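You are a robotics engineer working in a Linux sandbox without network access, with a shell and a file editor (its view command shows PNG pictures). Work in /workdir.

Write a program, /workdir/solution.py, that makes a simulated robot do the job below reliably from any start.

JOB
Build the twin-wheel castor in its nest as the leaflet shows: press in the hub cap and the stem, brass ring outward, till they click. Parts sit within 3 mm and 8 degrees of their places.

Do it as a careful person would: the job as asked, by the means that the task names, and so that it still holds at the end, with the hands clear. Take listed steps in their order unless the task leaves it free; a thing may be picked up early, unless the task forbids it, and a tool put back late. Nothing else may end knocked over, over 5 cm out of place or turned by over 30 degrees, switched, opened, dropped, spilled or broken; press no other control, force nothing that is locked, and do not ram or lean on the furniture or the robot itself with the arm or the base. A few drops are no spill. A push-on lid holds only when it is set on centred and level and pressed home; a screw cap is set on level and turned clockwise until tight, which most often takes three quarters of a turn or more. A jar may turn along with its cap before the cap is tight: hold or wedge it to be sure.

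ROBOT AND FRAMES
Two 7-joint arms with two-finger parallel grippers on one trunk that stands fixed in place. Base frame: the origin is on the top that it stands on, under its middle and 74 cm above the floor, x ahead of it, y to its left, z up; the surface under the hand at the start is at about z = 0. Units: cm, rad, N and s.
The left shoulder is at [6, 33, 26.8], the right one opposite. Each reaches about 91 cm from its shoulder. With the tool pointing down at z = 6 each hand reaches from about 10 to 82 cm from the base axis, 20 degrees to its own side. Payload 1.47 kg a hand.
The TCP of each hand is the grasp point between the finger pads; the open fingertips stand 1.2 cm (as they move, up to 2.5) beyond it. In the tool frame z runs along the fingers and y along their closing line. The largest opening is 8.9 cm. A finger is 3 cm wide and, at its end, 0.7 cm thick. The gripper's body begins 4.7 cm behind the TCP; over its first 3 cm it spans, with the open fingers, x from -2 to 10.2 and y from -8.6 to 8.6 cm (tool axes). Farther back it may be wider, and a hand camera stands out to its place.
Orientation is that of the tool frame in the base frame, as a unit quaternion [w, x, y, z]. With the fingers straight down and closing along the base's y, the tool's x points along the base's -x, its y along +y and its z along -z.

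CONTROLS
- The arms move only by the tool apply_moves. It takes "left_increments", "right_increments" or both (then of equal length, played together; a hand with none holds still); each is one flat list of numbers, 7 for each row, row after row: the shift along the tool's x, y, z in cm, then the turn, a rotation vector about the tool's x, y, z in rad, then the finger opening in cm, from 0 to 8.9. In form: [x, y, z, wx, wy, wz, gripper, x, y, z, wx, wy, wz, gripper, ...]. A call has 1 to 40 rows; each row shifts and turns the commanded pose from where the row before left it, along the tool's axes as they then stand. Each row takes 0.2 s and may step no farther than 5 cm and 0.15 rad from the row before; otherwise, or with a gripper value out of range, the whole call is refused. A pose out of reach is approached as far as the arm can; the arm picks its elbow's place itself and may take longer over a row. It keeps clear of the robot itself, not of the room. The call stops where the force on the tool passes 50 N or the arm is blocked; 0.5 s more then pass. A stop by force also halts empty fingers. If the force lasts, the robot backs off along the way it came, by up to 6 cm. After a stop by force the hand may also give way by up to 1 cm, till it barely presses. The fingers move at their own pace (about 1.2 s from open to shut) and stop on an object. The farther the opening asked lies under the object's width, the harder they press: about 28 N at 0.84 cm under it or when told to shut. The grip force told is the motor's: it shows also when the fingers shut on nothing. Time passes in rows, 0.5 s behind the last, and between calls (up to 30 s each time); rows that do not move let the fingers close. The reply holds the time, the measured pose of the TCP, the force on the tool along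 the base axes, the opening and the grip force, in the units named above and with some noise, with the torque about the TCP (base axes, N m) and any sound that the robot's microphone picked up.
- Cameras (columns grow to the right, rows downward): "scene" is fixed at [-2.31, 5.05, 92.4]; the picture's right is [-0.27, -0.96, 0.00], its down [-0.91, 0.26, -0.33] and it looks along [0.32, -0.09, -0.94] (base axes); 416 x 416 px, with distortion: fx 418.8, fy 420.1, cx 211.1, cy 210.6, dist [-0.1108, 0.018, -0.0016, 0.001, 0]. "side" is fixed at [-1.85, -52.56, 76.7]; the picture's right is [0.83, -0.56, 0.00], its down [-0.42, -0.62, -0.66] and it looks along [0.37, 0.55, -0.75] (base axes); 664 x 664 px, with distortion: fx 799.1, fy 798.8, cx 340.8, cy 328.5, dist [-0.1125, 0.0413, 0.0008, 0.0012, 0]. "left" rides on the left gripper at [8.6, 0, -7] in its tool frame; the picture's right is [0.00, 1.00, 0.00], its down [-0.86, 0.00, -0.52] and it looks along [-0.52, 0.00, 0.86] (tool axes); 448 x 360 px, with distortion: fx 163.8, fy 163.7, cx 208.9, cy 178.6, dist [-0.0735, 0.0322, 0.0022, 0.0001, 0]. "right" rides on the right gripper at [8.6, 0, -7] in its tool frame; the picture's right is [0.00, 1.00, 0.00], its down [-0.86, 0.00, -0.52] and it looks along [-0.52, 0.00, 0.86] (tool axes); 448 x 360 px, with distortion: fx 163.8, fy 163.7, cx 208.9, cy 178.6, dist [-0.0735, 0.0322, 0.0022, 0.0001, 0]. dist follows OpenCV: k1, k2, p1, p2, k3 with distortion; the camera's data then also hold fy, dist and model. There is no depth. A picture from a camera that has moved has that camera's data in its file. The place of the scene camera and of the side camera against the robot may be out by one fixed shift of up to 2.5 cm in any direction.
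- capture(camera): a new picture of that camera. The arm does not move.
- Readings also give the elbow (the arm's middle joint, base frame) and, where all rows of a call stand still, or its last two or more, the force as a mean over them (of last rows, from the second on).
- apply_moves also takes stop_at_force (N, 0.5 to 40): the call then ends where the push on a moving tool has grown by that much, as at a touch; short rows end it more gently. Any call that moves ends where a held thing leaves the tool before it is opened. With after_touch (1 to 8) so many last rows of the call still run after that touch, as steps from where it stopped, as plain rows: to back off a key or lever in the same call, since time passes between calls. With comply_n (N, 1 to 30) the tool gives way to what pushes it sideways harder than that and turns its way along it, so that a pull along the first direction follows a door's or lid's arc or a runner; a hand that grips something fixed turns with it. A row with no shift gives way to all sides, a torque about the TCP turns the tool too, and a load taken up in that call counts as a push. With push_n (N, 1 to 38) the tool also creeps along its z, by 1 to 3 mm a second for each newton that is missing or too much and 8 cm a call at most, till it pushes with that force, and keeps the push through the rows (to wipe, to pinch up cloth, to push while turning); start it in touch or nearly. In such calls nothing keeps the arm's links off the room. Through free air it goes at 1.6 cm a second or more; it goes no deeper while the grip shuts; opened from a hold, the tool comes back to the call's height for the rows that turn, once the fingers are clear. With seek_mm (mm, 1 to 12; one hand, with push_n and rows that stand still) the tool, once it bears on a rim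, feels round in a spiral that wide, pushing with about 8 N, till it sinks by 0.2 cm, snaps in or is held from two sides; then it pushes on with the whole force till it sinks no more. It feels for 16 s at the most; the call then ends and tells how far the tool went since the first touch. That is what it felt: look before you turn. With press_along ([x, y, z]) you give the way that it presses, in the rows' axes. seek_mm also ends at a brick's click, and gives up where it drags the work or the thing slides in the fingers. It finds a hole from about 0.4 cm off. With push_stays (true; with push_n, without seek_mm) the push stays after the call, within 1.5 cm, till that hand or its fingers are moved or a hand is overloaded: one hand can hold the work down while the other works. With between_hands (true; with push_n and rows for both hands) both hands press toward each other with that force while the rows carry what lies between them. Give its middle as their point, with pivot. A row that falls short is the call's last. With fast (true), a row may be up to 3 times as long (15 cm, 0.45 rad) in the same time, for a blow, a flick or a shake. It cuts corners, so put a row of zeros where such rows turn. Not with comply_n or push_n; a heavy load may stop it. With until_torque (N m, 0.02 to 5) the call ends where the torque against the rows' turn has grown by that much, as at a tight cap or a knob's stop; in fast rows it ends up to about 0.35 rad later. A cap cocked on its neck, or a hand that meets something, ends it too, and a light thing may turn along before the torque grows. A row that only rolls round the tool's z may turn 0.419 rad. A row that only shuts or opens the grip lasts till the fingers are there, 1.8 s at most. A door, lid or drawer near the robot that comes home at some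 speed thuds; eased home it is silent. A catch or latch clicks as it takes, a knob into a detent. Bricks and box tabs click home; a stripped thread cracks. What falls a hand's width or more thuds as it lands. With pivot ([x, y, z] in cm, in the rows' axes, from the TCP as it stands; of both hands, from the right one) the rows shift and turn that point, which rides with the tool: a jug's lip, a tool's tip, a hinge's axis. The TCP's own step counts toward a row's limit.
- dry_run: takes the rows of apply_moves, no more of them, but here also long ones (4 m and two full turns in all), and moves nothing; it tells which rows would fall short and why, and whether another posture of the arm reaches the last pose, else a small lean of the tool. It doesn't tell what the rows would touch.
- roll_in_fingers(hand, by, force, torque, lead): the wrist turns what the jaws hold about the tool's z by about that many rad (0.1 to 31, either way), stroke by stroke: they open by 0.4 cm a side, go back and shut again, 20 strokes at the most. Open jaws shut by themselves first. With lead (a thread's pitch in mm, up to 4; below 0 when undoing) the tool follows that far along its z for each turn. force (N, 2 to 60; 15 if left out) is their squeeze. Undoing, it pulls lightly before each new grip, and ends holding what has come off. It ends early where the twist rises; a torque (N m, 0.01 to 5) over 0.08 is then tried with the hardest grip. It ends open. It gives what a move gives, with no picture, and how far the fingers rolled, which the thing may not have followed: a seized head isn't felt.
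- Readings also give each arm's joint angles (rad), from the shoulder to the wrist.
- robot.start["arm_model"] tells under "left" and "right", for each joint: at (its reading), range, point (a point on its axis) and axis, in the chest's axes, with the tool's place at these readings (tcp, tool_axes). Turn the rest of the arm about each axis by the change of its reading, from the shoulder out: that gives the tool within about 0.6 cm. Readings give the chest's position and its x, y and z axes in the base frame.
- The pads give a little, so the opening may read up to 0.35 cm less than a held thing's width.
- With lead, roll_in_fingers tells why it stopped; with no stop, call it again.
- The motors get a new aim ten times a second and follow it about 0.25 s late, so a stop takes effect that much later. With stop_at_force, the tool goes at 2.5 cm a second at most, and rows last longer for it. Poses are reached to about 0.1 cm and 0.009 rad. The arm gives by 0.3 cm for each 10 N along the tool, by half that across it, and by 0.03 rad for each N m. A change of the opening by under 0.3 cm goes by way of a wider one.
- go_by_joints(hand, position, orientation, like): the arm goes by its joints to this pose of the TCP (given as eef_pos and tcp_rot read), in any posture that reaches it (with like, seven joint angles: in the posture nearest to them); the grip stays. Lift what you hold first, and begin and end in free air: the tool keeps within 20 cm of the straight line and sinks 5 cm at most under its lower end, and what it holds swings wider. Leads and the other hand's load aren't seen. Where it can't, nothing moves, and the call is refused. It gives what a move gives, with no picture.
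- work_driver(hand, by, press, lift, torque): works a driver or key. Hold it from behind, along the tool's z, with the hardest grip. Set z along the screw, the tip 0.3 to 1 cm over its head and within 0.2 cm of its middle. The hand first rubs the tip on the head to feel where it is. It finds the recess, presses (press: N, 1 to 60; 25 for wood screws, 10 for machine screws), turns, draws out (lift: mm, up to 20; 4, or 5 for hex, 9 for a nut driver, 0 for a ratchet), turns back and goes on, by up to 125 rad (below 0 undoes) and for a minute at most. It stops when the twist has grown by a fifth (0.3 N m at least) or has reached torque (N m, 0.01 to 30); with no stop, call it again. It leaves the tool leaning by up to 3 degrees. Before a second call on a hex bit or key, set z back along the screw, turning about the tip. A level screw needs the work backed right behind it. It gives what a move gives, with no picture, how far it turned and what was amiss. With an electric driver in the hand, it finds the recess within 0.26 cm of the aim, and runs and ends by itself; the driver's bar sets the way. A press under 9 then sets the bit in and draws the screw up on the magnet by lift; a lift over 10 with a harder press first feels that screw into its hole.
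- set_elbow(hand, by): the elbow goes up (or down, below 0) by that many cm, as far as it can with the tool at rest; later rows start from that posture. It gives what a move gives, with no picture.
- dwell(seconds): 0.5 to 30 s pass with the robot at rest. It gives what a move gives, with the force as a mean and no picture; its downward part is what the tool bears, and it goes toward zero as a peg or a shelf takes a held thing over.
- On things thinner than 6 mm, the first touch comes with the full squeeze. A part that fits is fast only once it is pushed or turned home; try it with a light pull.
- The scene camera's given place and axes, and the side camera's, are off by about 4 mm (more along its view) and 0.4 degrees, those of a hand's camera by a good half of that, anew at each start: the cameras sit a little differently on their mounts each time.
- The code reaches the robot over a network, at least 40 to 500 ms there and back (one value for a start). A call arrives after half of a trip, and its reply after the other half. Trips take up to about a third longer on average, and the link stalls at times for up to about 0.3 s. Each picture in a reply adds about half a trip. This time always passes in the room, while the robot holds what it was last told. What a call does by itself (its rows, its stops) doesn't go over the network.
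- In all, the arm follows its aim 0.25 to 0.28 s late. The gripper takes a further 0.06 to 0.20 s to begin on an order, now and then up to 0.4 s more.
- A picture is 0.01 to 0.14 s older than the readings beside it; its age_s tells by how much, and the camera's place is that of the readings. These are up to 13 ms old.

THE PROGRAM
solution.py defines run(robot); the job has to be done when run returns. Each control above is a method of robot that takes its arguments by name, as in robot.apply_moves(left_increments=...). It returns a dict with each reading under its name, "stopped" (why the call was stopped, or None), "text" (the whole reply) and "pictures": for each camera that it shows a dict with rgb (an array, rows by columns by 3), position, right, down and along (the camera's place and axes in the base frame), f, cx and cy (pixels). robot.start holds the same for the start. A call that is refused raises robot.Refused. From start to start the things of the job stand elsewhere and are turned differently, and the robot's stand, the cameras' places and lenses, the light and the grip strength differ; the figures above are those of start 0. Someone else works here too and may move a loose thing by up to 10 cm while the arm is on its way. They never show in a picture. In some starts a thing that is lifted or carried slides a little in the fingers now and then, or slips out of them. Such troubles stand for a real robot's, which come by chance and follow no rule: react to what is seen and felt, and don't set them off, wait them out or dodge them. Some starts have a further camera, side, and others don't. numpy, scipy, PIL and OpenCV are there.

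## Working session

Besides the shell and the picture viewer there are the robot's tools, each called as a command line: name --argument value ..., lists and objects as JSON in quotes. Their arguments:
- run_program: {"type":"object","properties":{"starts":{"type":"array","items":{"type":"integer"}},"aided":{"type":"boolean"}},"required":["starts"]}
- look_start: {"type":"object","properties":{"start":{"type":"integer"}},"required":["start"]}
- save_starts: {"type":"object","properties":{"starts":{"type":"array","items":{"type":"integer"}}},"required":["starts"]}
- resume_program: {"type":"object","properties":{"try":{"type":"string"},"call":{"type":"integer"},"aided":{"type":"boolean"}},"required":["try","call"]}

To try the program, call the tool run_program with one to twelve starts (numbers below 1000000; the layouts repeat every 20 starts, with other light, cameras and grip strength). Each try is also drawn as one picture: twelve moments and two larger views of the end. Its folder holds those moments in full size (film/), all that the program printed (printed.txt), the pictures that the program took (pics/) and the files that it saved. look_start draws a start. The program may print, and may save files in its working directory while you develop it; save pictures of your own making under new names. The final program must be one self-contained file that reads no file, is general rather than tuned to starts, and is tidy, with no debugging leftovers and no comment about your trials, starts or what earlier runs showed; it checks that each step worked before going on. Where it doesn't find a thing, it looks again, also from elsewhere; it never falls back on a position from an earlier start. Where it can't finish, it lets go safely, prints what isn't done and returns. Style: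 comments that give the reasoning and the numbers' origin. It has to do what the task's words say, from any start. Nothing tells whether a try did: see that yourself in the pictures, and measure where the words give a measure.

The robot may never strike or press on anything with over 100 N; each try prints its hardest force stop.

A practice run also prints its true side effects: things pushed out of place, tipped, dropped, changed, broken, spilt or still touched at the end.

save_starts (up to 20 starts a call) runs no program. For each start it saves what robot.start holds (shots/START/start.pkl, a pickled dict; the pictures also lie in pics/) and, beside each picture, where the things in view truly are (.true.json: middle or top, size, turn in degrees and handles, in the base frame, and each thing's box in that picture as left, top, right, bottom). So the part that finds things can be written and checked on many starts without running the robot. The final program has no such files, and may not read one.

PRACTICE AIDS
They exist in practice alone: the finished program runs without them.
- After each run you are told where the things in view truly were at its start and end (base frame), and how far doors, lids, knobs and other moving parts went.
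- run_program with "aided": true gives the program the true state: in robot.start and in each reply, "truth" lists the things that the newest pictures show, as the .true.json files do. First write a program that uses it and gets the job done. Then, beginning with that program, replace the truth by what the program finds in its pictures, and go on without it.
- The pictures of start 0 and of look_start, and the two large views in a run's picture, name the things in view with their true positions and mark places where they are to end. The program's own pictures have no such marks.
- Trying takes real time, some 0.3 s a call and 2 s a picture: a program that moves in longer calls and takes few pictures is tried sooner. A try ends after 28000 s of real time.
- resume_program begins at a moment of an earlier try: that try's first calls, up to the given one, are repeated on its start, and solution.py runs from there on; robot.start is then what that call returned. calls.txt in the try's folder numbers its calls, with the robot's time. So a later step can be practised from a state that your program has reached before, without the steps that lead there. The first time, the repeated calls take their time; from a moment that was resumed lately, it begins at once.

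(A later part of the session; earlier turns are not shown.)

```bash
cd /workdir; ls; wc -l src/*; cat src/a_head.py src/e_arm.py
```

```text
dev
ov.py
ov2.py
pics
runs
shots
solution.py
src
start0
v
  146 src/a_head.py
  208 src/b_shapes.py
  203 src/c_view.py
  253 src/d_find.py
  137 src/e_arm.py
   53 src/f_calib.py
  100 src/g_scene.py
  120 src/h_grasp.py
  455 src/i_job.py
 1675 total
"""Builds the twin-wheel castor in its nest, in the leaflet's order:
axle pin, wheel, fork, wheel, hub cap, stem.

Units are cm, rad and N.  Everything is found with the two hand cameras.  The
nest's plate serves as the pattern on which each camera's mount is calibrated;
the parts are located by fitting their known outlines to the edges in a picture,
on the table and again in the fingers just before they go in.
"""
from collections import namedtuple
from itertools import islice, product

import cv2
import numpy as np
from scipy import ndimage
from scipy.optimize import least_squares
from scipy.spatial import cKDTree
from scipy.spatial.transform import Rotation


# ------------------------------------------------------------------ geometry

def turn(vector):
    return Rotation.from_rotvec(vector).as_matrix()


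def turn_of(matrix):
    return Rotation.from_matrix(matrix).as_rotvec()


def wrap(angle):
    return (angle + np.pi) % (2 * np.pi) - np.pi


def unit(vectors):
    return vectors / np.maximum(np.linalg.norm(vectors, axis=-1, keepdims=True), 1e-9)


class Pose:
    """A rigid placement: pose(points) maps points, a @ b chains two placements."""

    def __init__(self, pos=(0, 0, 0), rot=None):
        self.pos = np.array(pos, float)
        self.rot = np.eye(3) if rot is None else rot

    @staticmethod
    def flat(x, y, yaw=0.0, z=0.0):
        c, s = np.cos(yaw), np.sin(yaw)
        return Pose((x, y, z), np.array([[c, -s, 0], [s, c, 0], [0, 0, 1]]))

    @staticmethod
    def nudge(six):
        return Pose(six[:3], turn(six[3:]))

    def __call__(self, points):
        return np.asarray(points, float) @ self.rot.T + self.pos

    def __matmul__(self, other):
        return Pose(self(other.pos), self.rot @ other.rot)

    def moved(self, shift):
        return Pose(self.pos + shift, self.rot)

    def at_height(self, z):
        return Pose((*self.pos[:2], z), self.rot)

    @property
    def inv(self):
        return Pose(-self.rot.T @ self.pos, self.rot.T)

    @property
    def yaw(self):
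        """Heading of the y axis, which stays level when a tool or a held part is pitched."""
        return np.arctan2(-self.rot[0, 1], self.rot[1, 1])

    @property
    def lean(self):
        """Of a tool pose: how far it is pitched from pointing down, positive with the camera raised."""
        return np.arctan2(self.rot[2, 0], -self.rot[2, 2])


UP = np.array([0.0, 0.0, 1.0])
POINTING_DOWN = Pose(rot=np.diag([-1.0, 1.0, -1.0]))


def tool_pose(x, y, z, yaw, lean=0.0):
    """Fingers down; at yaw 0 they close along y and the camera is on the robot's side."""
    return Pose.flat(x, y, yaw, z) @ POINTING_DOWN @ Pose(rot=turn([0, lean, 0]))


def rounded_outline(corners, radii, spacing):
    """Points and outward normals round a counter-clockwise polygon with rounded corners."""
    corners = np.array(corners, float)
    line = []
    for i, (corner, radius) in enumerate(zip(corners, radii)):
        back, ahead = unit(corners[i - 1] - corner), unit(corners[(i + 1) % len(corners)] - corner)
        half = np.arccos(back @ ahead) / 2
        centre = corner + unit(back + ahead) * radius / np.sin(half)
        first, last = (corner + side * radius / np.tan(half) - centre for side in (back, ahead))
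        line += [centre + radius * unit(first + t * (last - first)) for t in np.linspace(0, 1, 9)]
    line = np.array(line + line[:1])
    run = np.r_[0, np.cumsum(np.linalg.norm(np.diff(line, axis=0), axis=1))]

    def at(distance):
        return np.stack([np.interp(distance % run[-1], run, line[:, k]) for k in (0, 1)], 1)

    marks = np.linspace(0, run[-1], int(run[-1] / spacing), endpoint=False)
    along = unit(at(marks + 0.02) - at(marks - 0.02))
    return at(marks), np.stack([along[:, 1], -along[:, 0]], 1)


def circle(radius, count):
    angles = np.linspace(0, 2 * np.pi, count, endpoint=False)
    normals = np.stack([np.cos(angles), np.sin(angles)], 1)
    return radius * normals, normals


def at_height(points, z):
    return np.c_[points, np.broadcast_to(z, len(points))]


def patch(x0, x1, y0, y1, z, spacing=0.3):
    """A level rectangle as a grid of points."""
    x, y = np.meshgrid(np.linspace(x0, x1, int((x1 - x0) / spacing) + 2),
                       np.linspace(y0, y1, int((y1 - y0) / spacing) + 2))
    return at_height(np.c_[x.ravel(), y.ravel()], z)


def filled(outline, z):
    """An outline that is star-shaped about its mean, as points all over its top."""
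    middle = outline.mean(0)
    return at_height(np.vstack([middle + k * (outline - middle) for k in (1, 0.7, 0.35)]), z)


def column(x, y, radius, top):
    """An upright cylinder as rings of points."""
    return np.vstack([at_height(circle(radius, 40)[0] + [x, y], z) for z in np.linspace(0, top, 12)])


def block(x0, x1, y0, y1, top):
    """An upright box as layers of points."""
    return np.vstack([patch(x0, x1, y0, y1, z, 0.45) for z in np.linspace(0, top, 6)])


def solid(outline, height):
    """Both faces of an upright prism as points."""
    return np.vstack([filled(outline, 0.0), filled(outline, height)])


# ------------------------------------------------------------------- the arms

class Trouble(Exception):
    """A step went wrong in a way that a fresh attempt may mend."""


class Astray(Trouble):
    """A trouble after which the part may lie anywhere and any way up."""


class Arm:
    """One arm, with its hand camera."""

    def __init__(self, robot, side):
        self.robot, self.side = robot, side
        self.sign = 1 if side == "left" else -1
        self.shoulder = np.array([6.0, 33.0 * self.sign])
        self.mount = np.zeros(6)                 # the camera's offset on its mount
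        self.nest = None                         # the nest's pose in this arm's readings
        self.opening, self.clicked = WIDEST, False
        self.read(robot.start)
        self.aim = self.tool                     # where the motors hold the tool, on average

    def read(self, reply):
        def reading(name):
            return reply[f"{self.side}_{name}"]
        w, x, y, z = reading("tcp_rot")
        self.tool = Pose(reading("eef_pos"), Rotation.from_quat([x, y, z, w]).as_matrix())
        self.force = np.array(reply.get(f"{self.side}_mean force", reading("wrist_force")))
        self.width, self.squeeze = reading("width"), reading("finger_force")
        self.roll = reading("joint angles")[6]
        self.stopped, self.text = reply["stopped"], reply["text"]
        self.clicked |= "snap" in self.text

    def rows(self, goals, step, angle=0.14):
        """Straight steps through the goals, inside the limits of 5 cm and 0.15 rad a row."""
        rows, at = [], self.aim
        for goal in goals:
            shift, spin = goal.pos - at.pos, turn_of(at.rot.T @ goal.rot)
            count = int(max(np.linalg.norm(shift) / step, np.linalg.norm(spin) / angle)) + 1
            for k in range(count):
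                rows.append([*(shift / count) @ at.rot @ turn(spin * k / count), *spin / count, self.opening])
            at = goal
        return rows

    def play(self, rows, **options):
        for first in range(0, len(rows), 40):
            numbers = [float(number) for row in rows[first:first + 40] for number in row]
            self.read(self.robot.apply_moves(**{f"{self.side}_increments": numbers}, **options))
            if self.stopped:
                self.aim = self.tool
                break

    def move(self, *goals, step=3.5, guard=None):
        """Goes through the goals; with a guard, it stops where the push has grown by that many N."""
        self.play(self.rows(goals, step), **({"stop_at_force": guard} if guard else {}))
        # Joint friction scatters each arrival by 0.1 cm.  Taking all of that for a lasting
        # offset would make the next move overshoot, so only a part of it is carried over.
        off = goals[-1].inv @ self.tool
        if self.stopped or np.linalg.norm(off.pos) > 0.3:
            self.aim = self.tool
        else:
            self.aim = goals[-1] @ Pose.nudge(0.35 * np.r_[off.pos, turn_of(off.rot)])

    def still(self, count=1):
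        return [[0] * 6 + [self.opening]] * count

    def rest(self):
        self.read(self.robot.dwell(seconds=0.5))

    def miss(self, goal):
        """Distance and angle by which the tool is off a pose."""
        return np.linalg.norm(goal.pos - self.tool.pos), np.linalg.norm(turn_of(self.tool.rot.T @ goal.rot))

    def settle(self, goal, within):
        """Repeats a short move till the tool is that near; it gives up at a touch."""
        for _ in range(8):
            distance, angle = self.miss(goal)
            if (distance < within and angle < 0.012) or np.linalg.norm(self.force) > 4:
                break
            self.move(goal, step=0.3, guard=5)
            if self.stopped:
                break

    def grip(self, opening):
        """Sets the fingers and waits till they have stopped."""
        self.opening = float(np.clip(opening, 0, WIDEST))
        for _ in range(4):
            before = self.width
            self.play(self.still(3))
            if abs(self.width - self.opening) < 0.06 or (abs(self.width - before) < 0.02 and self.squeeze > 5):
                break

    def look(self):
        self.rest()
        picture = self.robot.capture(camera=self.side)["pictures"][self.side]
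        return View(picture, self.tool, self.width, self.mount)

    def swing_to(self, goal):
        """The turn about the vertical that leaves the last joint nearest its middle, and where that is.

        The joint takes up the tool's heading relative to the bearing from the shoulder.
        """
        def bearing(pose):
            return np.arctan2(*(pose.pos[:2] - self.shoulder)[::-1])
        swing = wrap(goal.yaw - self.tool.yaw)
        roll = self.roll + self.sign * (swing - bearing(goal) + bearing(self.tool))
        return swing + self.sign * (wrap(roll) - roll), wrap(roll)

    def easy_heading(self, spot):
        """The tool's heading over a spot that leaves the last joint near its middle."""
        return np.arctan2(*(self.shoulder - spot[:2])[::-1])

    def across(self, goal, detour=None):
        """Poses a row apart on the way to a goal, turning as the last joint allows.

        A detour leads by the middle of the arm's reach, with that share of the turn done before it.
        """
        start, swing = self.tool, self.swing_to(goal)[0]
        corners = [(*start.pos, start.yaw, start.lean), (*goal.pos, start.yaw + swing, goal.lean)]
        if detour is not None:
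            corners.insert(1, (32, 12 * self.sign, goal.pos[2], start.yaw + detour * swing, 0.0))
        poses = []
        for begin, end in zip(corners, corners[1:]):
            change = np.subtract(end, begin)
            count = int(max(np.linalg.norm(change[:3]) / 3.3, np.linalg.norm(change[3:]) / 0.13))
            poses += [tool_pose(*values) for values in np.linspace(begin, end, count + 2)]
        return poses

    def manages(self, path):
        """Asks the robot whether it can follow a path, of which a call takes up to 40 rows."""
        stride = len(path) // 30 + 1
        rows = self.rows(path[:-4:stride] + path[-4:], 60.0, 3.0)
        reply = self.robot.dry_run(**{f"{self.side}_increments": [float(n) for row in rows for n in row]})
        return not any("fall short" in key for key in reply)
```

```bash
cd /workdir; cat src/g_scene.py src/h_grasp.py
```

```text
# ------------------------------------------------------- what is on the table

# A step: the part, its seat in the nest's frame, the way it goes in, how far before its seat
# it first meets the work, how near to the seat it comes unpressed, and whether it clicks home.
Step = namedtuple("Step", "shape seat way entry slack clicks")

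PIN_TIP = 0.75 + PIN_LENGTH


def from_above(shape, seat, entry, slack):
    return Step(shape, Pose((0, 0, seat)), -UP, entry - seat, slack, shape is CAP)


# The leaflet's order.  The heights follow from the parts' thicknesses and were confirmed by touch.
STEPS = [from_above(PIN, 0.75, PLATE_TOP, 0.2),
         from_above(WHEEL, 1.22, PIN_TIP, 0.3),
         from_above(FORK, 2.73, PIN_TIP, 0.3),
         from_above(WHEEL, 4.52, PIN_TIP, 0.3),
         from_above(CAP, 6.1, PIN_TIP, 0.3),
         Step(STEM, Pose((SOCKET_X, SOCKET_Y - COLLAR_HALF, 3.63 - STEM_AXIS)), np.array([0.0, 1.0, 0.0]),
              STEM_HALF - COLLAR_HALF, 0.7, True)]

# The robot's own arm bases, and the foot, bracket and pole of its trunk.
ROBOT = [column(6, y, radius, top) for y in (33, -33) for radius, top in ((6.6, 2), (5.4, 30))]
ROBOT += [column(0, 0, 5.2, 7), patch(-8, 8, -2.8, 2.8, 11.8, 0.6), column(0, 0, 2, 30)]


class Scene:
    """The nest, the leaflet, how many steps are done, and the loose parts as last seen."""

    def __init__(self, nest, leaflet):
        self.nest, self.leaflet = nest, leaflet_points(leaflet)
        self.done, self.loose = 0, []

    @property
    def plate(self):
        return self.nest(solid(PLATE.outline[0], PLATE_TOP))

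    def built(self):
        return [(self.nest @ step.seat)(step.shape.body) for step in STEPS[:self.done]]

    def hidden(self):
        """Convex things in whose outline no loose part is looked for."""
        things = ROBOT + [np.vstack([self.leaflet, self.leaflet * [1, 1, 0]])] + self.built()
        return things + [self.nest(block(*POST)), self.nest(block(*CRADLE))]

    def obstacles(self, but=None):
        return np.vstack(ROBOT + [self.leaflet, self.nest(PLATE.body)] + self.built()
                         + [part.body for part in self.loose if part is not but])

    def update(self, view):
        """Takes in what a picture shows and returns it; a far look doesn't overrule a near one."""
        found = [part for part in find_parts(view, self.hidden() + [self.plate]) if self.may_lie(*part.middle)]
        fresh = list(found)
        for old in list(self.loose):
            same = [new for new in fresh if new.overlaps(old)]
            nearer = view.scale(old.middle) > 0.8 * min(old.scale, 8.0)
            in_sight = view.sees(view.project(old.body)).mean() > 0.9
            if same and not nearer and np.linalg.norm(same[0].middle - old.middle) < 1.0:
                fresh.remove(same[0])
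            elif same or (nearer and in_sight):
                self.loose.remove(old)
        self.loose += fresh
        return found

    def may_lie(self, x, y, z):
        """Where a part's middle can be: on the table before the robot, and higher up only on the nest."""
        on_nest = np.hypot(x - self.nest.pos[0], y - self.nest.pos[1]) < 10
        return (abs(x - 31) < 25) & (abs(y - 2) < 48) & ((z < 3.2) | on_nest)

    def lies_flat(self, part):
        """Whether a part found by any_pose lies right way up on the table.

        That finds a squat part's tilt only to 0.5 rad, but one that is propped up has its middle higher.
        """
        on_plate = np.all(abs(self.nest.inv(part.body)[:, :2] - PLATE_MIDDLE) < PLATE_HALF - 0.3, axis=1).any()
        return part.tilt[0] < 0.6 and part.middle[2] < part.shape.middle[2] + 0.3 and not on_plate

    def forget(self, part):
        self.loose = [other for other in self.loose if not other.overlaps(part)]

    def sightings(self, shape):
        """The sightings of a shape, the most convincing first."""
        return sorted((part for part in self.loose if part.shape is shape), key=lambda part: -part.quality)

    def later_parts(self):
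        """The sightings that account for the parts of the steps after the present one."""
        later = [step.shape for step in STEPS[self.done + 1:]]
        return [part for shape in set(later) for part in self.sightings(shape)[:later.count(shape)]]

    def free_spots(self, near):
        """Places on the open table, those with most room round them and near a point first."""
        spots = patch(16, 46, -36, 38, 0.0, 3.0)
        # Nearer to its shoulder, an arm is folded too far to take a part from every side.
        spots = spots[np.hypot(spots[:, 0] - 6, abs(spots[:, 1]) - 33) > 25]
        room = cKDTree(self.obstacles()[:, :2]).query(spots[:, :2])[0]
        merit = np.minimum(room, 10) - 0.1 * np.linalg.norm(spots - near, axis=1)
        return [spots[k] for k in np.argsort(-merit) if room[k] > 6]


# ------------------------------------------------------------------- grasping

PAD_DEPTH = 0.45                                 # a grip's point lies this far behind the fingertips
MOST_LEAN = 1.35                                 # beyond this the hand's back meets the table

# A way to take a part: the arm, the tool's pose, the opening on the way down and the Grip.
Plan = namedtuple("Plan", "arm tool opening grip")


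def plans(scene, arms, part, grips, leans=(0.0, -0.35), lifts=(0.0,)):
    """Ways to take a part that keep the hand off everything else, best first.

    The grips are in the base frame.  Room round the fingers counts for a way; leaning, an
    off-centre or shallow hold, a long reach and a last joint near its stop count against it.
    """
    obstacles = scene.obstacles(but=part)
    obstacles = obstacles[np.linalg.norm(obstacles - part.middle, axis=1) < 24]
    ranked = []
    for grip in grips:
        yaws = np.radians(np.arange(0, 360, 15)) if grip.headings is None else set(grip.headings)
        for yaw, lean, shift, lift in product(yaws, leans, {0, grip.play, -grip.play}, lifts):
            tool = tool_pose(0, 0, 0, yaw, lean)
            tool = tool.moved(grip.at - tool([shift, 0, finger_reach(grip.width) - PAD_DEPTH]))
            lift = max(lift, 0.12 - height_of(tool, hand_boxes(grip.width)))
            if lift > max(*lifts, 0.3):
                continue
            tool = tool.moved(lift * UP)
            for slack in (1.0, 0.6, 0.35):
                opening = min(grip.width + 2 * slack, WIDEST)
                room = clearance(tool, hand_boxes(opening, grip.width), obstacles)
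                for k, arm in enumerate(arms):
                    roll = abs(arm.swing_to(tool)[1])
                    if room > 0.15 and roll < 2.9 and (grip.headings is None or grip.headings[arm.sign < 0] == yaw):
                        merit = (min(room, 1.2) + slack - 3 * abs(lean) - 0.7 * abs(shift) - 3 * lift
                                 - 0.03 * np.linalg.norm(part.middle[:2] - arm.shoulder) - 0.03 * roll ** 3)
                        ranked.append((merit, Plan(arm, tool, opening, grip)))
    return [plan for _, plan in sorted(ranked, key=lambda entry: -entry[0])]


def placed(part, grip):
    """A grip of a part that lies flat, in the base frame."""
    headings = grip.headings and tuple(part.pose.yaw + heading for heading in grip.headings)
    return grip._replace(at=part.pose(grip.at), headings=headings)


def rough_grips(part, yaws):
    """Grips round the middle of a part in any pose, or along the pin's shank."""
    grips = []
    for yaw in yaws:
        across = np.array([-np.sin(yaw), np.cos(yaw), 0.0])
        if part.shape is PIN:
            grips += [Grip(part.pose([0, 0, z]), 2 * PIN_RADIUS, (yaw, yaw), 1.0) for z in (4.6, 3.0)]
        else:
            extent = (part.body - part.middle) @ across
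            grips.append(Grip(part.middle + across * (extent.max() + extent.min()) / 2, np.ptp(extent), (yaw, yaw), 1.0))
    return grips


class Hold:
    """A part in the fingers: its pose in the tool frame."""

    def __init__(self, arm, part):
        self.arm, self.shape, self.width = arm, part.shape, arm.width
        self.pose = arm.tool.inv @ part.pose
        self.reference = None

    def measure(self, grip):
        """Refines the pose of a part just taken by its proper grip, and notes how it looks there."""
        arm, view, before = self.arm, self.arm.look(), self.place
        # The pads centre a part and square it up with the tool; a round one simply counts as squared.
        yaw = arm.tool.yaw - arm.sign * np.pi / 2
        seen = locate(view, self.shape, before(self.shape.middle), 0.5, yaws=[yaw])
        # Along the pads, the look from above and this one err to opposite sides.
        pose = arm.tool.inv @ Pose.flat(*(seen.pose.pos + before.pos)[:2] / 2, yaw)
        self.pose = pose.moved([0, -pose(grip.at)[1], 0])
        self.reference = self.sag_in(view, [0.0])[0]
        note("took", self.shape.name, arm.side, "yaw", round(np.degrees(arm.tool.yaw)), "lean", round(arm.tool.lean, 2), "open", round(arm.opening, 1), "x", self.pose.pos[0].round(2), "near-far", ((seen.pose.pos - before.pos) @ arm.tool.rot)[:2].round(2), "q", round(seen.quality, 2), "w", self.width)  #DEV

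    def tool_for(self, place):
        return place @ self.pose.inv

    @property
    def place(self):
        return self.arm.tool @ self.pose

    @property
    def boxes(self):
        """The hand's boxes and one round the part."""
        x, y, z = self.pose(self.shape.body).T
        return np.vstack([hand_boxes(self.width), (x.min(), x.max(), 0, abs(y).max(), z.max())])

    @property
    def lost(self):
        return self.arm.width < 0.25

    def check(self):
        if abs(self.arm.width - self.width) > 0.3:
            self.arm.grip(0)                     # the fingers may still be closing
        if self.lost:
            raise Astray(f"the {self.shape.name} slipped out of the fingers")

    def sag_in(self, view, guesses):
        """How far the part has slid down between the pads, and how well that explains the picture."""
        fits = [fit(view, self.shape, lambda sag: (view.tool @ self.pose).moved(-sag[0] * UP), [guess], [0.5])
                for guess in guesses]
        sag, agreement = max(fits, key=lambda result: result[1])
        return sag[0], agreement

    def sits_square(self):
        """Looks at the part again and allows for a slide; False if it has tipped or hangs by its edge."""
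        sag, agreement = self.sag_in(self.arm.look(), np.arange(0, 1.3, 0.3))
        self.check()
        sag -= self.reference
        true_hold(self, "sag", round(sag, 2), round(agreement, 2), "w", self.arm.width)  #DEV
        square = agreement > 0.5 and sag < 0.6
        if square and sag > 0.15:                # less is within what a new background does to the fit
            self.pose = self.pose.moved(-sag * UP @ self.arm.tool.rot)
        return square
```

```bash
cd /workdir; head -c 29000 src/i_job.py
```

```text
# -------------------------------------------------------------------- the job

HOVER = 11.0                                     # the fingertips then pass 1.3 cm over the finished castor
HIGH = 30.0                                      # they then pass over the leaflet
ATTEMPTS = 8                                     # at one step
CARRY = 3.0                                      # a part clears the others, and doesn't fall far if it slips


class Job:
    def __init__(self, robot):
        self.arms = [Arm(robot, "left"), Arm(robot, "right")]
        self.scene = None
        self.working = None                      # the arm that is out over the table
        self.hold = None

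    # ---- getting about

    def use(self, arm):
        """Gives an arm the table to itself."""
        if self.working not in (None, arm):
            self.park(self.working)
        self.working = arm

    def park(self, arm):
        self.travel(arm, tool_pose(22, 52 * arm.sign, 25, arm.sign * np.pi / 2))
        self.working = None

    def nearest_arm(self, spot):
        return min(self.arms, key=lambda arm: np.linalg.norm(arm.shoulder - spot[:2]))

    def route(self, arm, goal, floor=lambda pose: HOVER, then=()):
        """Poses up, across and down to a goal, at least floor(pose) high and 1 cm clear of everything.

        None if the arm can't follow them, or can't go on through the poses `then`.
        """
        self.use(arm)
        boxes = self.hold.boxes if self.hold else hand_boxes(max(arm.opening, arm.width), min(arm.opening, arm.width))
        obstacles = self.scene.obstacles()

        def least_height(pose):
            z = max(floor(pose), pose.pos[2] + 1.0 - height_of(pose, boxes))
            while z < HIGH and clearance(pose.at_height(z), boxes, obstacles) < 1.0:
                z += 1.0
            return z

        def path_by(detour):
            poses = arm.across(goal, detour)
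            heights = np.array([least_height(pose) for pose in poses])
            heights[[0, -1]] = np.maximum(heights[[0, -1]], (arm.tool.pos[2], goal.pos[2]))
            # Neighbouring poses count too, and the path goes up and down only once.
            heights = ndimage.maximum_filter1d(heights, 3)
            heights = np.minimum(np.maximum.accumulate(heights), np.maximum.accumulate(heights[::-1])[::-1])
            return [pose.at_height(z) for pose, z in zip(poses, heights)] + [goal]

        # A detour is worth a few cm of height.
        paths = sorted(map(path_by, (None, 0.0, 1.0)), key=lambda path: max(pose.pos[2] for pose in path) + 0.4 * len(path))
        return next((path for path in paths if arm.manages(path + list(then))), None)

    def follow(self, arm, path):
        if not path:
            raise Trouble(f"the {arm.side} hand can't reach where it has to go")
        arm.move(*path)
        stopped = arm.stopped
        if self.hold:
            self.hold.check()
        if stopped or arm.miss(path[-1])[0] > 1.0:
            raise Trouble(f"the {arm.side} hand didn't get where it was sent")

    def travel(self, arm, goal):
        self.follow(arm, self.route(arm, goal))

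    def rise(self, arm):
        arm.move(arm.tool.at_height(max(HOVER + 1, arm.tool.pos[2])))

    # ---- looking

    def views_from(self, arm, poses):
        """Pictures from those of the poses that the hand can take up."""
        arm.opening, obstacles = WIDEST, self.scene.obstacles()
        for pose in poses:
            path = clearance(pose, hand_boxes(WIDEST), obstacles) > 0.8 and self.route(arm, pose)
            if path:
                self.follow(arm, path)
                yield arm.look()

    def views_round(self, spot, sides):
        """A close picture of a spot for each turn of the hand, from further off where there's no room above it."""
        arm = self.nearest_arm(spot)
        inward = unit(np.array([30, 8 * arm.sign]) - spot[:2])
        for side in sides:
            places = [spot[:2] + off * inward for off in (0, 4, 8, 12)]
            yield from islice(self.views_from(arm, [tool_pose(*place, max(HOVER + 1, spot[2] + 8),
                                                              arm.easy_heading(place) + side) for place in places]), 1)

    def survey(self):
        """Finds the nest, the leaflet and the parts from above the leaflet's top."""
        for x, y, yaw in ((27, 19, 0.0), (20, 12, 0.0), (30, 24, 0.5), (30, 14, 1.2)):
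            for arm in self.arms[::-1]:
                arm.opening, goal = 2.0, tool_pose(x, 2 + y * arm.sign, HIGH - 1, yaw * arm.sign)
                arm.move(*[pose.at_height(max(HIGH, pose.pos[2])) for pose in arm.across(goal)], goal)
            views = [arm.look() for arm in self.arms]
            nest = max(filter(None, map(find_nest, views)), key=lambda sighting: sighting.quality, default=None)
            leaflet = nest and nest.quality > LEAST_QUALITY[PLATE] and find_leaflet(views, nest.pose)
            if leaflet:
                break
        else:
            raise Trouble("the nest and the leaflet aren't to be found")
        self.scene = Scene(nest.pose, leaflet)
        for view in views:
            self.scene.update(view)
        self.park(self.arms[0])
        self.arms = [arm for arm in self.arms[::-1] if self.calibrate(arm)]
        if not self.arms:
            raise Trouble("the screws of the nest's plate can't be made out")

    def calibrate(self, arm):
        """Looks at the plate from four sides and two heights; tells whether the views agree."""
        for first in (0.35, 0.0, 0.7):
            middle = self.scene.nest(PLATE.middle)[:2]
            poses = [tool_pose(*middle, z, arm.sign * (first + quarter * np.pi / 2))
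                     for quarter, z in ((0, 17), (0, 10), (1, 10), (2, 17), (2, 10), (3, 10))]
            mount, nest, agreeing = calibrate(list(self.views_from(arm, poses)), self.scene.nest)
            note("calibrated", arm.side, nest.pos[:2].round(2), round(nest.yaw, 4), agreeing)  #DEV
            if agreeing >= 10:
                arm.mount, arm.nest, self.scene.nest = mount, nest, nest
                return True
        return False

    def inspect(self, shape, spot):
        """The pose of a part that may lie any way up, from four looks round a spot."""
        views = list(self.views_round(spot, (-2.2, -0.75, 0.75, 2.2)))
        if len(views) < 2:
            return None
        # A round part may have rolled on a little.
        near = [seen for seen in colour_spots(views, shape, self.scene) if np.linalg.norm((seen - spot)[:2]) < 6]
        part = any_pose(views, shape, min(near, key=lambda seen: np.linalg.norm(seen - spot), default=spot), self.scene)
        true_stray(part, len(views))  #DEV
        return part if part.quality > 0.2 and self.scene.may_lie(*part.middle) else None

    def search(self, shape):
        """Looks for a part from one place after another, on the table and on the nest."""
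        x, y = self.scene.nest.pos[:2]
        # A place: x, y, z, and how far the hand is turned from its easy heading.
        for places in ([(x, y, 20, -1.5), (x, y, 20, 1.5), (28, y + 16, HIGH, 0), (28, y - 16, HIGH, 0)],
                       [(30, 32, HIGH, 1.5), (38, 20, HIGH, -1.5), (38, -14, HIGH, 1.5), (30, -30, HIGH, -1.5)],
                       [(x, y, 14, -2.4), (x, y, 14, 0), (x, y, 14, 2.4), (20, 0, 22, 0)]):
            views = []
            for arm in sorted(self.arms, key=lambda arm: arm is not self.working):
                views += self.views_from(arm, [tool_pose(*place, arm.easy_heading(place) + side)
                                               for *place, side in places if self.nearest_arm(place) is arm])
            for view in views:
                self.scene.update(view)
            later = self.scene.later_parts()
            spots = [part.middle for part in self.scene.sightings(shape) if part not in later][:1]
            spots += colour_spots(views, shape, self.scene)
            note("spots", np.round(spots, 1).tolist())  #DEV
            for _ in range(min(len(spots), 3)):
                part = spots and self.inspect(shape, spots[0])
                if part:
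                    return part
                spots = [spot for spot in spots if np.linalg.norm((spot - spots[0])[:2]) > 4]
        raise Astray(f"the {shape.name} isn't to be found")

    # ---- taking a part and setting it down

    def reachable(self, candidates):
        """The first of some plans that its arm can carry out."""
        for plan in candidates[:15]:
            plan.arm.opening = plan.opening
            if self.route(plan.arm, plan.tool.moved(3.0 * UP), then=[plan.tool, plan.tool.moved(9.0 * UP)]):
                return plan
        return None

    def take(self, part, plan, tolerance):
        arm, above = plan.arm, plan.tool.moved(3.0 * UP)
        arm.opening = plan.opening
        self.travel(arm, above)
        arm.grip(plan.opening)
        arm.settle(above, 0.12)
        self.scene.forget(part)
        arm.move(plan.tool, step=0.3, guard=5)
        if arm.stopped:
            raise Trouble(f"the fingers met something beside the {part.shape.name}")
        arm.settle(plan.tool, 0.1)
        arm.grip(0)
        if arm.width < 0.5 or abs(arm.width - plan.grip.width) > tolerance:
            raise Trouble(f"the fingers shut at {arm.width} cm, not on the {part.shape.name}")
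        self.hold = Hold(arm, part)

    def let_go(self, by=1.2):
        arm, self.hold = self.hold.arm, None
        arm.grip(arm.width + by)
        self.rise(arm)

    def lifted(self, height):
        """The floor for a route that keeps the held part's lowest point at a height."""
        return lambda pose: pose.pos[2] + height - pose(self.hold.pose(self.hold.shape.body))[:, 2].min()

    def set_down(self, pitch=0.0):
        """Sets the held part on a free spot of the table, pitched by that much; returns the spot."""
        hold, arm = self.hold, self.hold.arm
        obstacles = self.scene.obstacles()
        spots = [spot for spot in self.scene.free_spots(hold.place.pos) if np.linalg.norm(spot[:2] - arm.shoulder) < 50]
        for spot, side in product(spots[:24:2], (0, 1.2, -1.2, 1.9, -1.9)):
            tool = tool_pose(0, 0, 0, arm.easy_heading(spot) + side, arm.tool.lean + pitch)
            tool = tool.moved(spot - (tool @ hold.pose)(hold.shape.middle))
            tool = tool.at_height(self.lifted(-0.3)(tool))
            tool = tool.moved(max(0.15 - height_of(tool, hand_boxes(hold.width)), 0) * UP)
            upright = tool_pose(*tool.pos[:2], HOVER + 3, tool.yaw)
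            # The wrist's links, 25 cm behind the TCP, reach out 12 cm.
            path = (np.linalg.norm(obstacles - tool([0, 0, -25]), axis=1).min() > 13
                    and min(clearance(pose, hand_boxes(WIDEST), obstacles) for pose in (tool, upright)) > 1.0
                    and self.route(arm, tool.moved(CARRY * UP), self.lifted(CARRY),
                                   then=[tool, tool.at_height(HOVER + 1), upright]))
            if path:
                break
        else:
            raise Trouble(f"there is no room to set the {hold.shape.name} down")
        self.follow(arm, path)
        arm.move(tool, step=0.15, guard=3)
        note("set down", spot, "lean", round(arm.tool.lean, 2), "z", arm.tool.pos[2], "low", hold.place(hold.shape.body)[:, 2].min().round(2), bool(arm.stopped))  #DEV
        self.let_go(by=3.0)
        arm.move(upright)
        return spot + hold.shape.middle[2] * UP

    def move_away(self, part, plan, pitch=0.0):
        """Lifts a part out of wherever it lies and sets it on the open table."""
        note("move away", part.shape.name, plan.arm.side, "lean", round(plan.tool.lean, 2), "pitch", round(pitch, 2), "w", round(plan.grip.width, 1))  #DEV
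        self.take(part, plan, tolerance=WIDEST)
        arm = plan.arm
        arm.move(arm.tool.moved(2.0 * UP), step=0.3, guard=6)
        if arm.stopped and not self.hold.lost:
            self.let_go()
            raise Astray(f"the {part.shape.name} is caught on something")
        return self.set_down(pitch)

    def retrieve(self, shape):
        """Finds a part that has fallen or is missing, and leaves it right way up on the table."""
        part = self.search(shape)
        for _ in range(6):
            later = self.scene.later_parts()
            self.scene.loose = [other for other in self.scene.loose if other in later or
                                (other.shape is not shape and not other.overlaps(part))] + [part]
            if self.scene.lies_flat(part):
                return part
            tilt, heading = part.tilt
            # A pin topples from a small tilt; the flat parts fall back on their face from 50 degrees.
            pitch = 0.0 if shape is STEM or tilt < (0.25 if shape is PIN else 0.9) else min(tilt - 0.1, 1.95)
            any_way = heading + np.radians(np.arange(0, 360, 30))
            yaws = [heading] if tilt < ON_ITS_BACK or shape is FORK else any_way
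            leans = [lean for lean in (-0.3, -0.45, -0.6) if lean + pitch <= MOST_LEAN + 0.01]
            plan = pitch and self.reachable(plans(self.scene, self.arms, part, rough_grips(part, yaws), leans))
            for yaws in ([heading, heading + np.pi], any_way):
                if not plan:
                    pitch = 0.0
                    plan = self.reachable(plans(self.scene, self.arms, part, rough_grips(part, yaws), lifts=(0, 0.25, 0.5)))
            if not plan:
                raise Astray(f"there is no room to take the fallen {shape.name}")
            part = self.inspect(shape, self.move_away(part, plan, pitch)) or self.search(shape)
        raise Astray(f"the {shape.name} won't lie right way up")

    def make_room(self, part):
        """Moves a part that can't be taken by its proper grip, or else one of its neighbours."""
        for other in sorted(self.scene.loose, key=lambda other: np.linalg.norm(other.middle - part.middle)):
            if np.linalg.norm(other.middle - part.middle) < 9:
                grips = [placed(other, grip) for grip in [other.shape.grip] + other.shape.spare_grips]
                plan = self.reachable(plans(self.scene, self.arms, other, grips, lifts=(0, 0.25)))
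                if plan:
                    self.move_away(other, plan)
                    break
        raise Trouble(f"there was no room to take the {part.shape.name}")

    def fetch(self, part):
        """Looks at a part from just above and takes it by its proper grip."""
        shape = part.shape

        def proper(arms):
            return self.reachable(plans(self.scene, arms, part, [placed(part, shape.grip)]))

        plan = proper(self.arms)
        if plan:
            self.travel(plan.arm, plan.tool.at_height(HOVER))
            view = plan.arm.look()
        else:
            view = next(self.views_round(part.middle, (1.5, -1.5, 0)), None)
        self.scene.forget(part)
        seen = view and [new for new in self.scene.update(view) if new.shape is shape and new.overlaps(part)]
        if not seen:
            raise Trouble(f"the {shape.name} isn't where it was seen")
        part = seen[0]
        self.take(part, proper([self.working]) or proper(self.arms) or self.make_room(part), tolerance=0.3)
        self.hold.measure(shape.grip)

    # ---- putting it in

    def bring(self, step, place, strict):
        """Carries the held part low over the table, then up and over the work."""
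        hold, arm = self.hold, self.hold.arm

        def near(pose):
            return np.linalg.norm(((pose @ hold.pose).pos - arm.nest.pos)[:2]) < 9

        def floor(pose):
            return self.lifted(PIN_TIP + 1.6 if near(pose) and step.shape not in (PIN, STEM) else CARRY)(pose)

        if step.shape not in (PIN, STEM):
            # A flat part that has slid would hang low enough to knock the pin over.
            path = self.route(arm, hold.tool_for(place), floor)
            self.follow(arm, path and path[:max(1, [near(pose) for pose in path].index(True))])
            if not hold.sits_square() and strict:
                raise Astray(f"the {step.shape.name} has slid in the fingers")
        self.follow(arm, self.route(arm, hold.tool_for(place), floor))

    def insert(self, step, strict):
        """Moves the held part in till it rests on its seat or is ready to be pressed home.

        The joints move in steps of about 0.1 cm at the tool, more than the pocket and the cradle
        allow.  So a part that lands on a rim is lifted off it and tried again a little aside.
        """
        hold, arm = self.hold, self.hold.arm
        across = np.array([(1.0, 0.0, 0.0), np.cross(step.way, (1.0, 0.0, 0.0))])

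        def at(short, aside=(0, 0)):
            return arm.nest @ step.seat.moved(aside @ across - short * step.way)

        outside = at(step.entry + 1.3)
        self.bring(step, outside.moved(1.5 * UP) if step.shape in (PIN, STEM) else outside, strict)
        arm.move(hold.tool_for(outside), hold.tool_for(at(step.entry + 0.35)), step=0.3, guard=3)
        if not arm.stopped:
            arm.settle(hold.tool_for(at(step.entry + 0.35)), 0.07)
        for hop in range(1, 11):
            aside = 0.05 * np.sqrt(hop - 1) * np.array([np.cos(2.4 * hop), np.sin(2.4 * hop)])
            if hop > 1:
                arm.move(hold.tool_for(at(short + 0.25, aside)), step=0.3)
            arm.move(hold.tool_for(at(0.5 if step.shape is STEM else -0.3, aside)), step=0.1, guard=3)
            note("hop", hop - 1, ((arm.nest.inv @ hold.place).pos - step.seat.pos).round(2), arm.force, bool(arm.stopped))  #DEV
            hold.check()
            short = (step.seat.pos - (arm.nest.inv @ hold.place).pos) @ step.way
            if short < step.slack:
                return
        # A part that has slid down in the fingers is home this early too; the next check tells.
        if short > 1.2:
            arm.move(hold.tool_for(at(max(short, step.entry) + 1.3)), step=0.3)
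            raise Astray(f"the {step.shape.name} stopped {short:.1f} cm short of its seat")

    def press(self, step):
        """Pushes on in small steps till the part clicks, which takes about 10 N; then takes the load off."""
        arm = self.hold.arm
        way, start = arm.nest.rot @ step.way, arm.tool
        for _ in range(16):
            arm.play([[*(0.06 * way) @ arm.tool.rot, 0, 0, 0, arm.opening]] * 2)
            push = -arm.force @ way
            if "snap" in arm.text: note("snap at", round(push, 1), ((arm.nest.inv @ self.hold.place).pos).round(2))  #DEV
            if push > (12 if arm.clicked else 25) or arm.stopped:
                break
        if not arm.clicked:
            arm.move(start.moved(-(step.entry + 1.0) * way), step=0.3)
            raise Astray(f"the {step.shape.name} didn't click")
        # The arm gives by 0.03 cm for each N.
        arm.play([[*(-0.03 * max(push, 0) * way) @ arm.tool.rot, 0, 0, 0, arm.opening]])
        arm.aim = arm.tool

    def seated(self, step):
        """Whether a picture from above the nest shows the step's part at its seat."""
        arm = self.working if self.working in self.arms else self.arms[0]
        seat = arm.nest @ step.seat
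        poses = [tool_pose(*seat.pos[:2], HOVER + 1, arm.sign * (np.pi / 2 + side)) for side in (0.0, 1.2, -1.2)]
        for view in self.views_from(arm, poses):
            off, agreement = fit(view, step.shape, lambda off: seat.moved([*off, 0]), (0, 0), (0.3, 0.3))
            note("seated", step.shape.name, off.round(2), round(agreement, 2))  #DEV
            if agreement > 0.4 and np.linalg.norm(off) < 0.2:
                return True
        return False

    def build(self, step, part, strict):
        self.fetch(part)
        self.hold.arm.clicked = False
        self.insert(step, strict)
        if step.clicks:
            self.press(step)
        self.let_go()
        if not step.clicks and not self.seated(step):
            raise Astray(f"the {step.shape.name} isn't in its seat")

    # ---- step by step

    def empty_hand(self):
        """Sets down what the hand still holds, draws it back and looks at what lies about it."""
        if self.hold and not self.hold.lost:
            self.set_down()
        self.hold, arm = None, self.working
        if arm:
            arm.grip(max(arm.width + 0.6, 2.0))
            self.rise(arm)
            self.scene.update(arm.look())

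    def do(self, number, astray=False):
        """Carries out a step, with fresh attempts after each trouble; tells whether it is done."""
        step, scene = STEPS[number], self.scene
        for attempt in range(ATTEMPTS):
            scene.done = number
            try:
                if attempt:
                    self.empty_hand()
                if astray and not step.clicks and self.seated(step):
                    break
                known = [] if astray else scene.sightings(step.shape)
                part = known[0] if known else self.retrieve(step.shape)
                # A falling part may have upset the one before it.
                if astray and number and not STEPS[number - 1].clicks and not self.seated(STEPS[number - 1]):
                    if not self.do(number - 1, astray=True):
                        return False
                self.build(step, part, strict=attempt < 3)
                break
            except Trouble as trouble:
                print(f"Step {number + 1}: {trouble}.")
                note("TROUBLE", trouble)  #DEV
                astray = isinstance(trouble, Astray) or attempt >= 3
        else:
            return False
        scene.done = number + 1
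        return True

    def withdraw(self):
        """Leaves the hands empty and clear of the work."""
        try:
            if self.hold:
                self.empty_hand()
        except Trouble:
            if self.hold:
                arm = self.hold.arm
                arm.move(arm.tool.at_height(self.lifted(0.0)(arm.tool)), step=0.3, guard=3)
                self.let_go()
        if self.working:
            self.park(self.working)


def run(robot):
    job = Job(robot)
    try:
        job.survey()
        for number in range(len(STEPS)):
            tag(STEPS[number].shape.name)  #DEV
            if not job.do(number):
                break
    except (Trouble, robot.Refused) as trouble:
        print(f"Stopped: {trouble}.")
    try:
        job.withdraw()
    except (Trouble, robot.Refused) as trouble:
        print(f"While drawing back: {trouble}.")
    missing = [step.shape.name for step in STEPS[job.scene.done if job.scene else 0:]]
    print(f"Not put in: {', '.join(missing)}." if missing else "The castor is built.")
```

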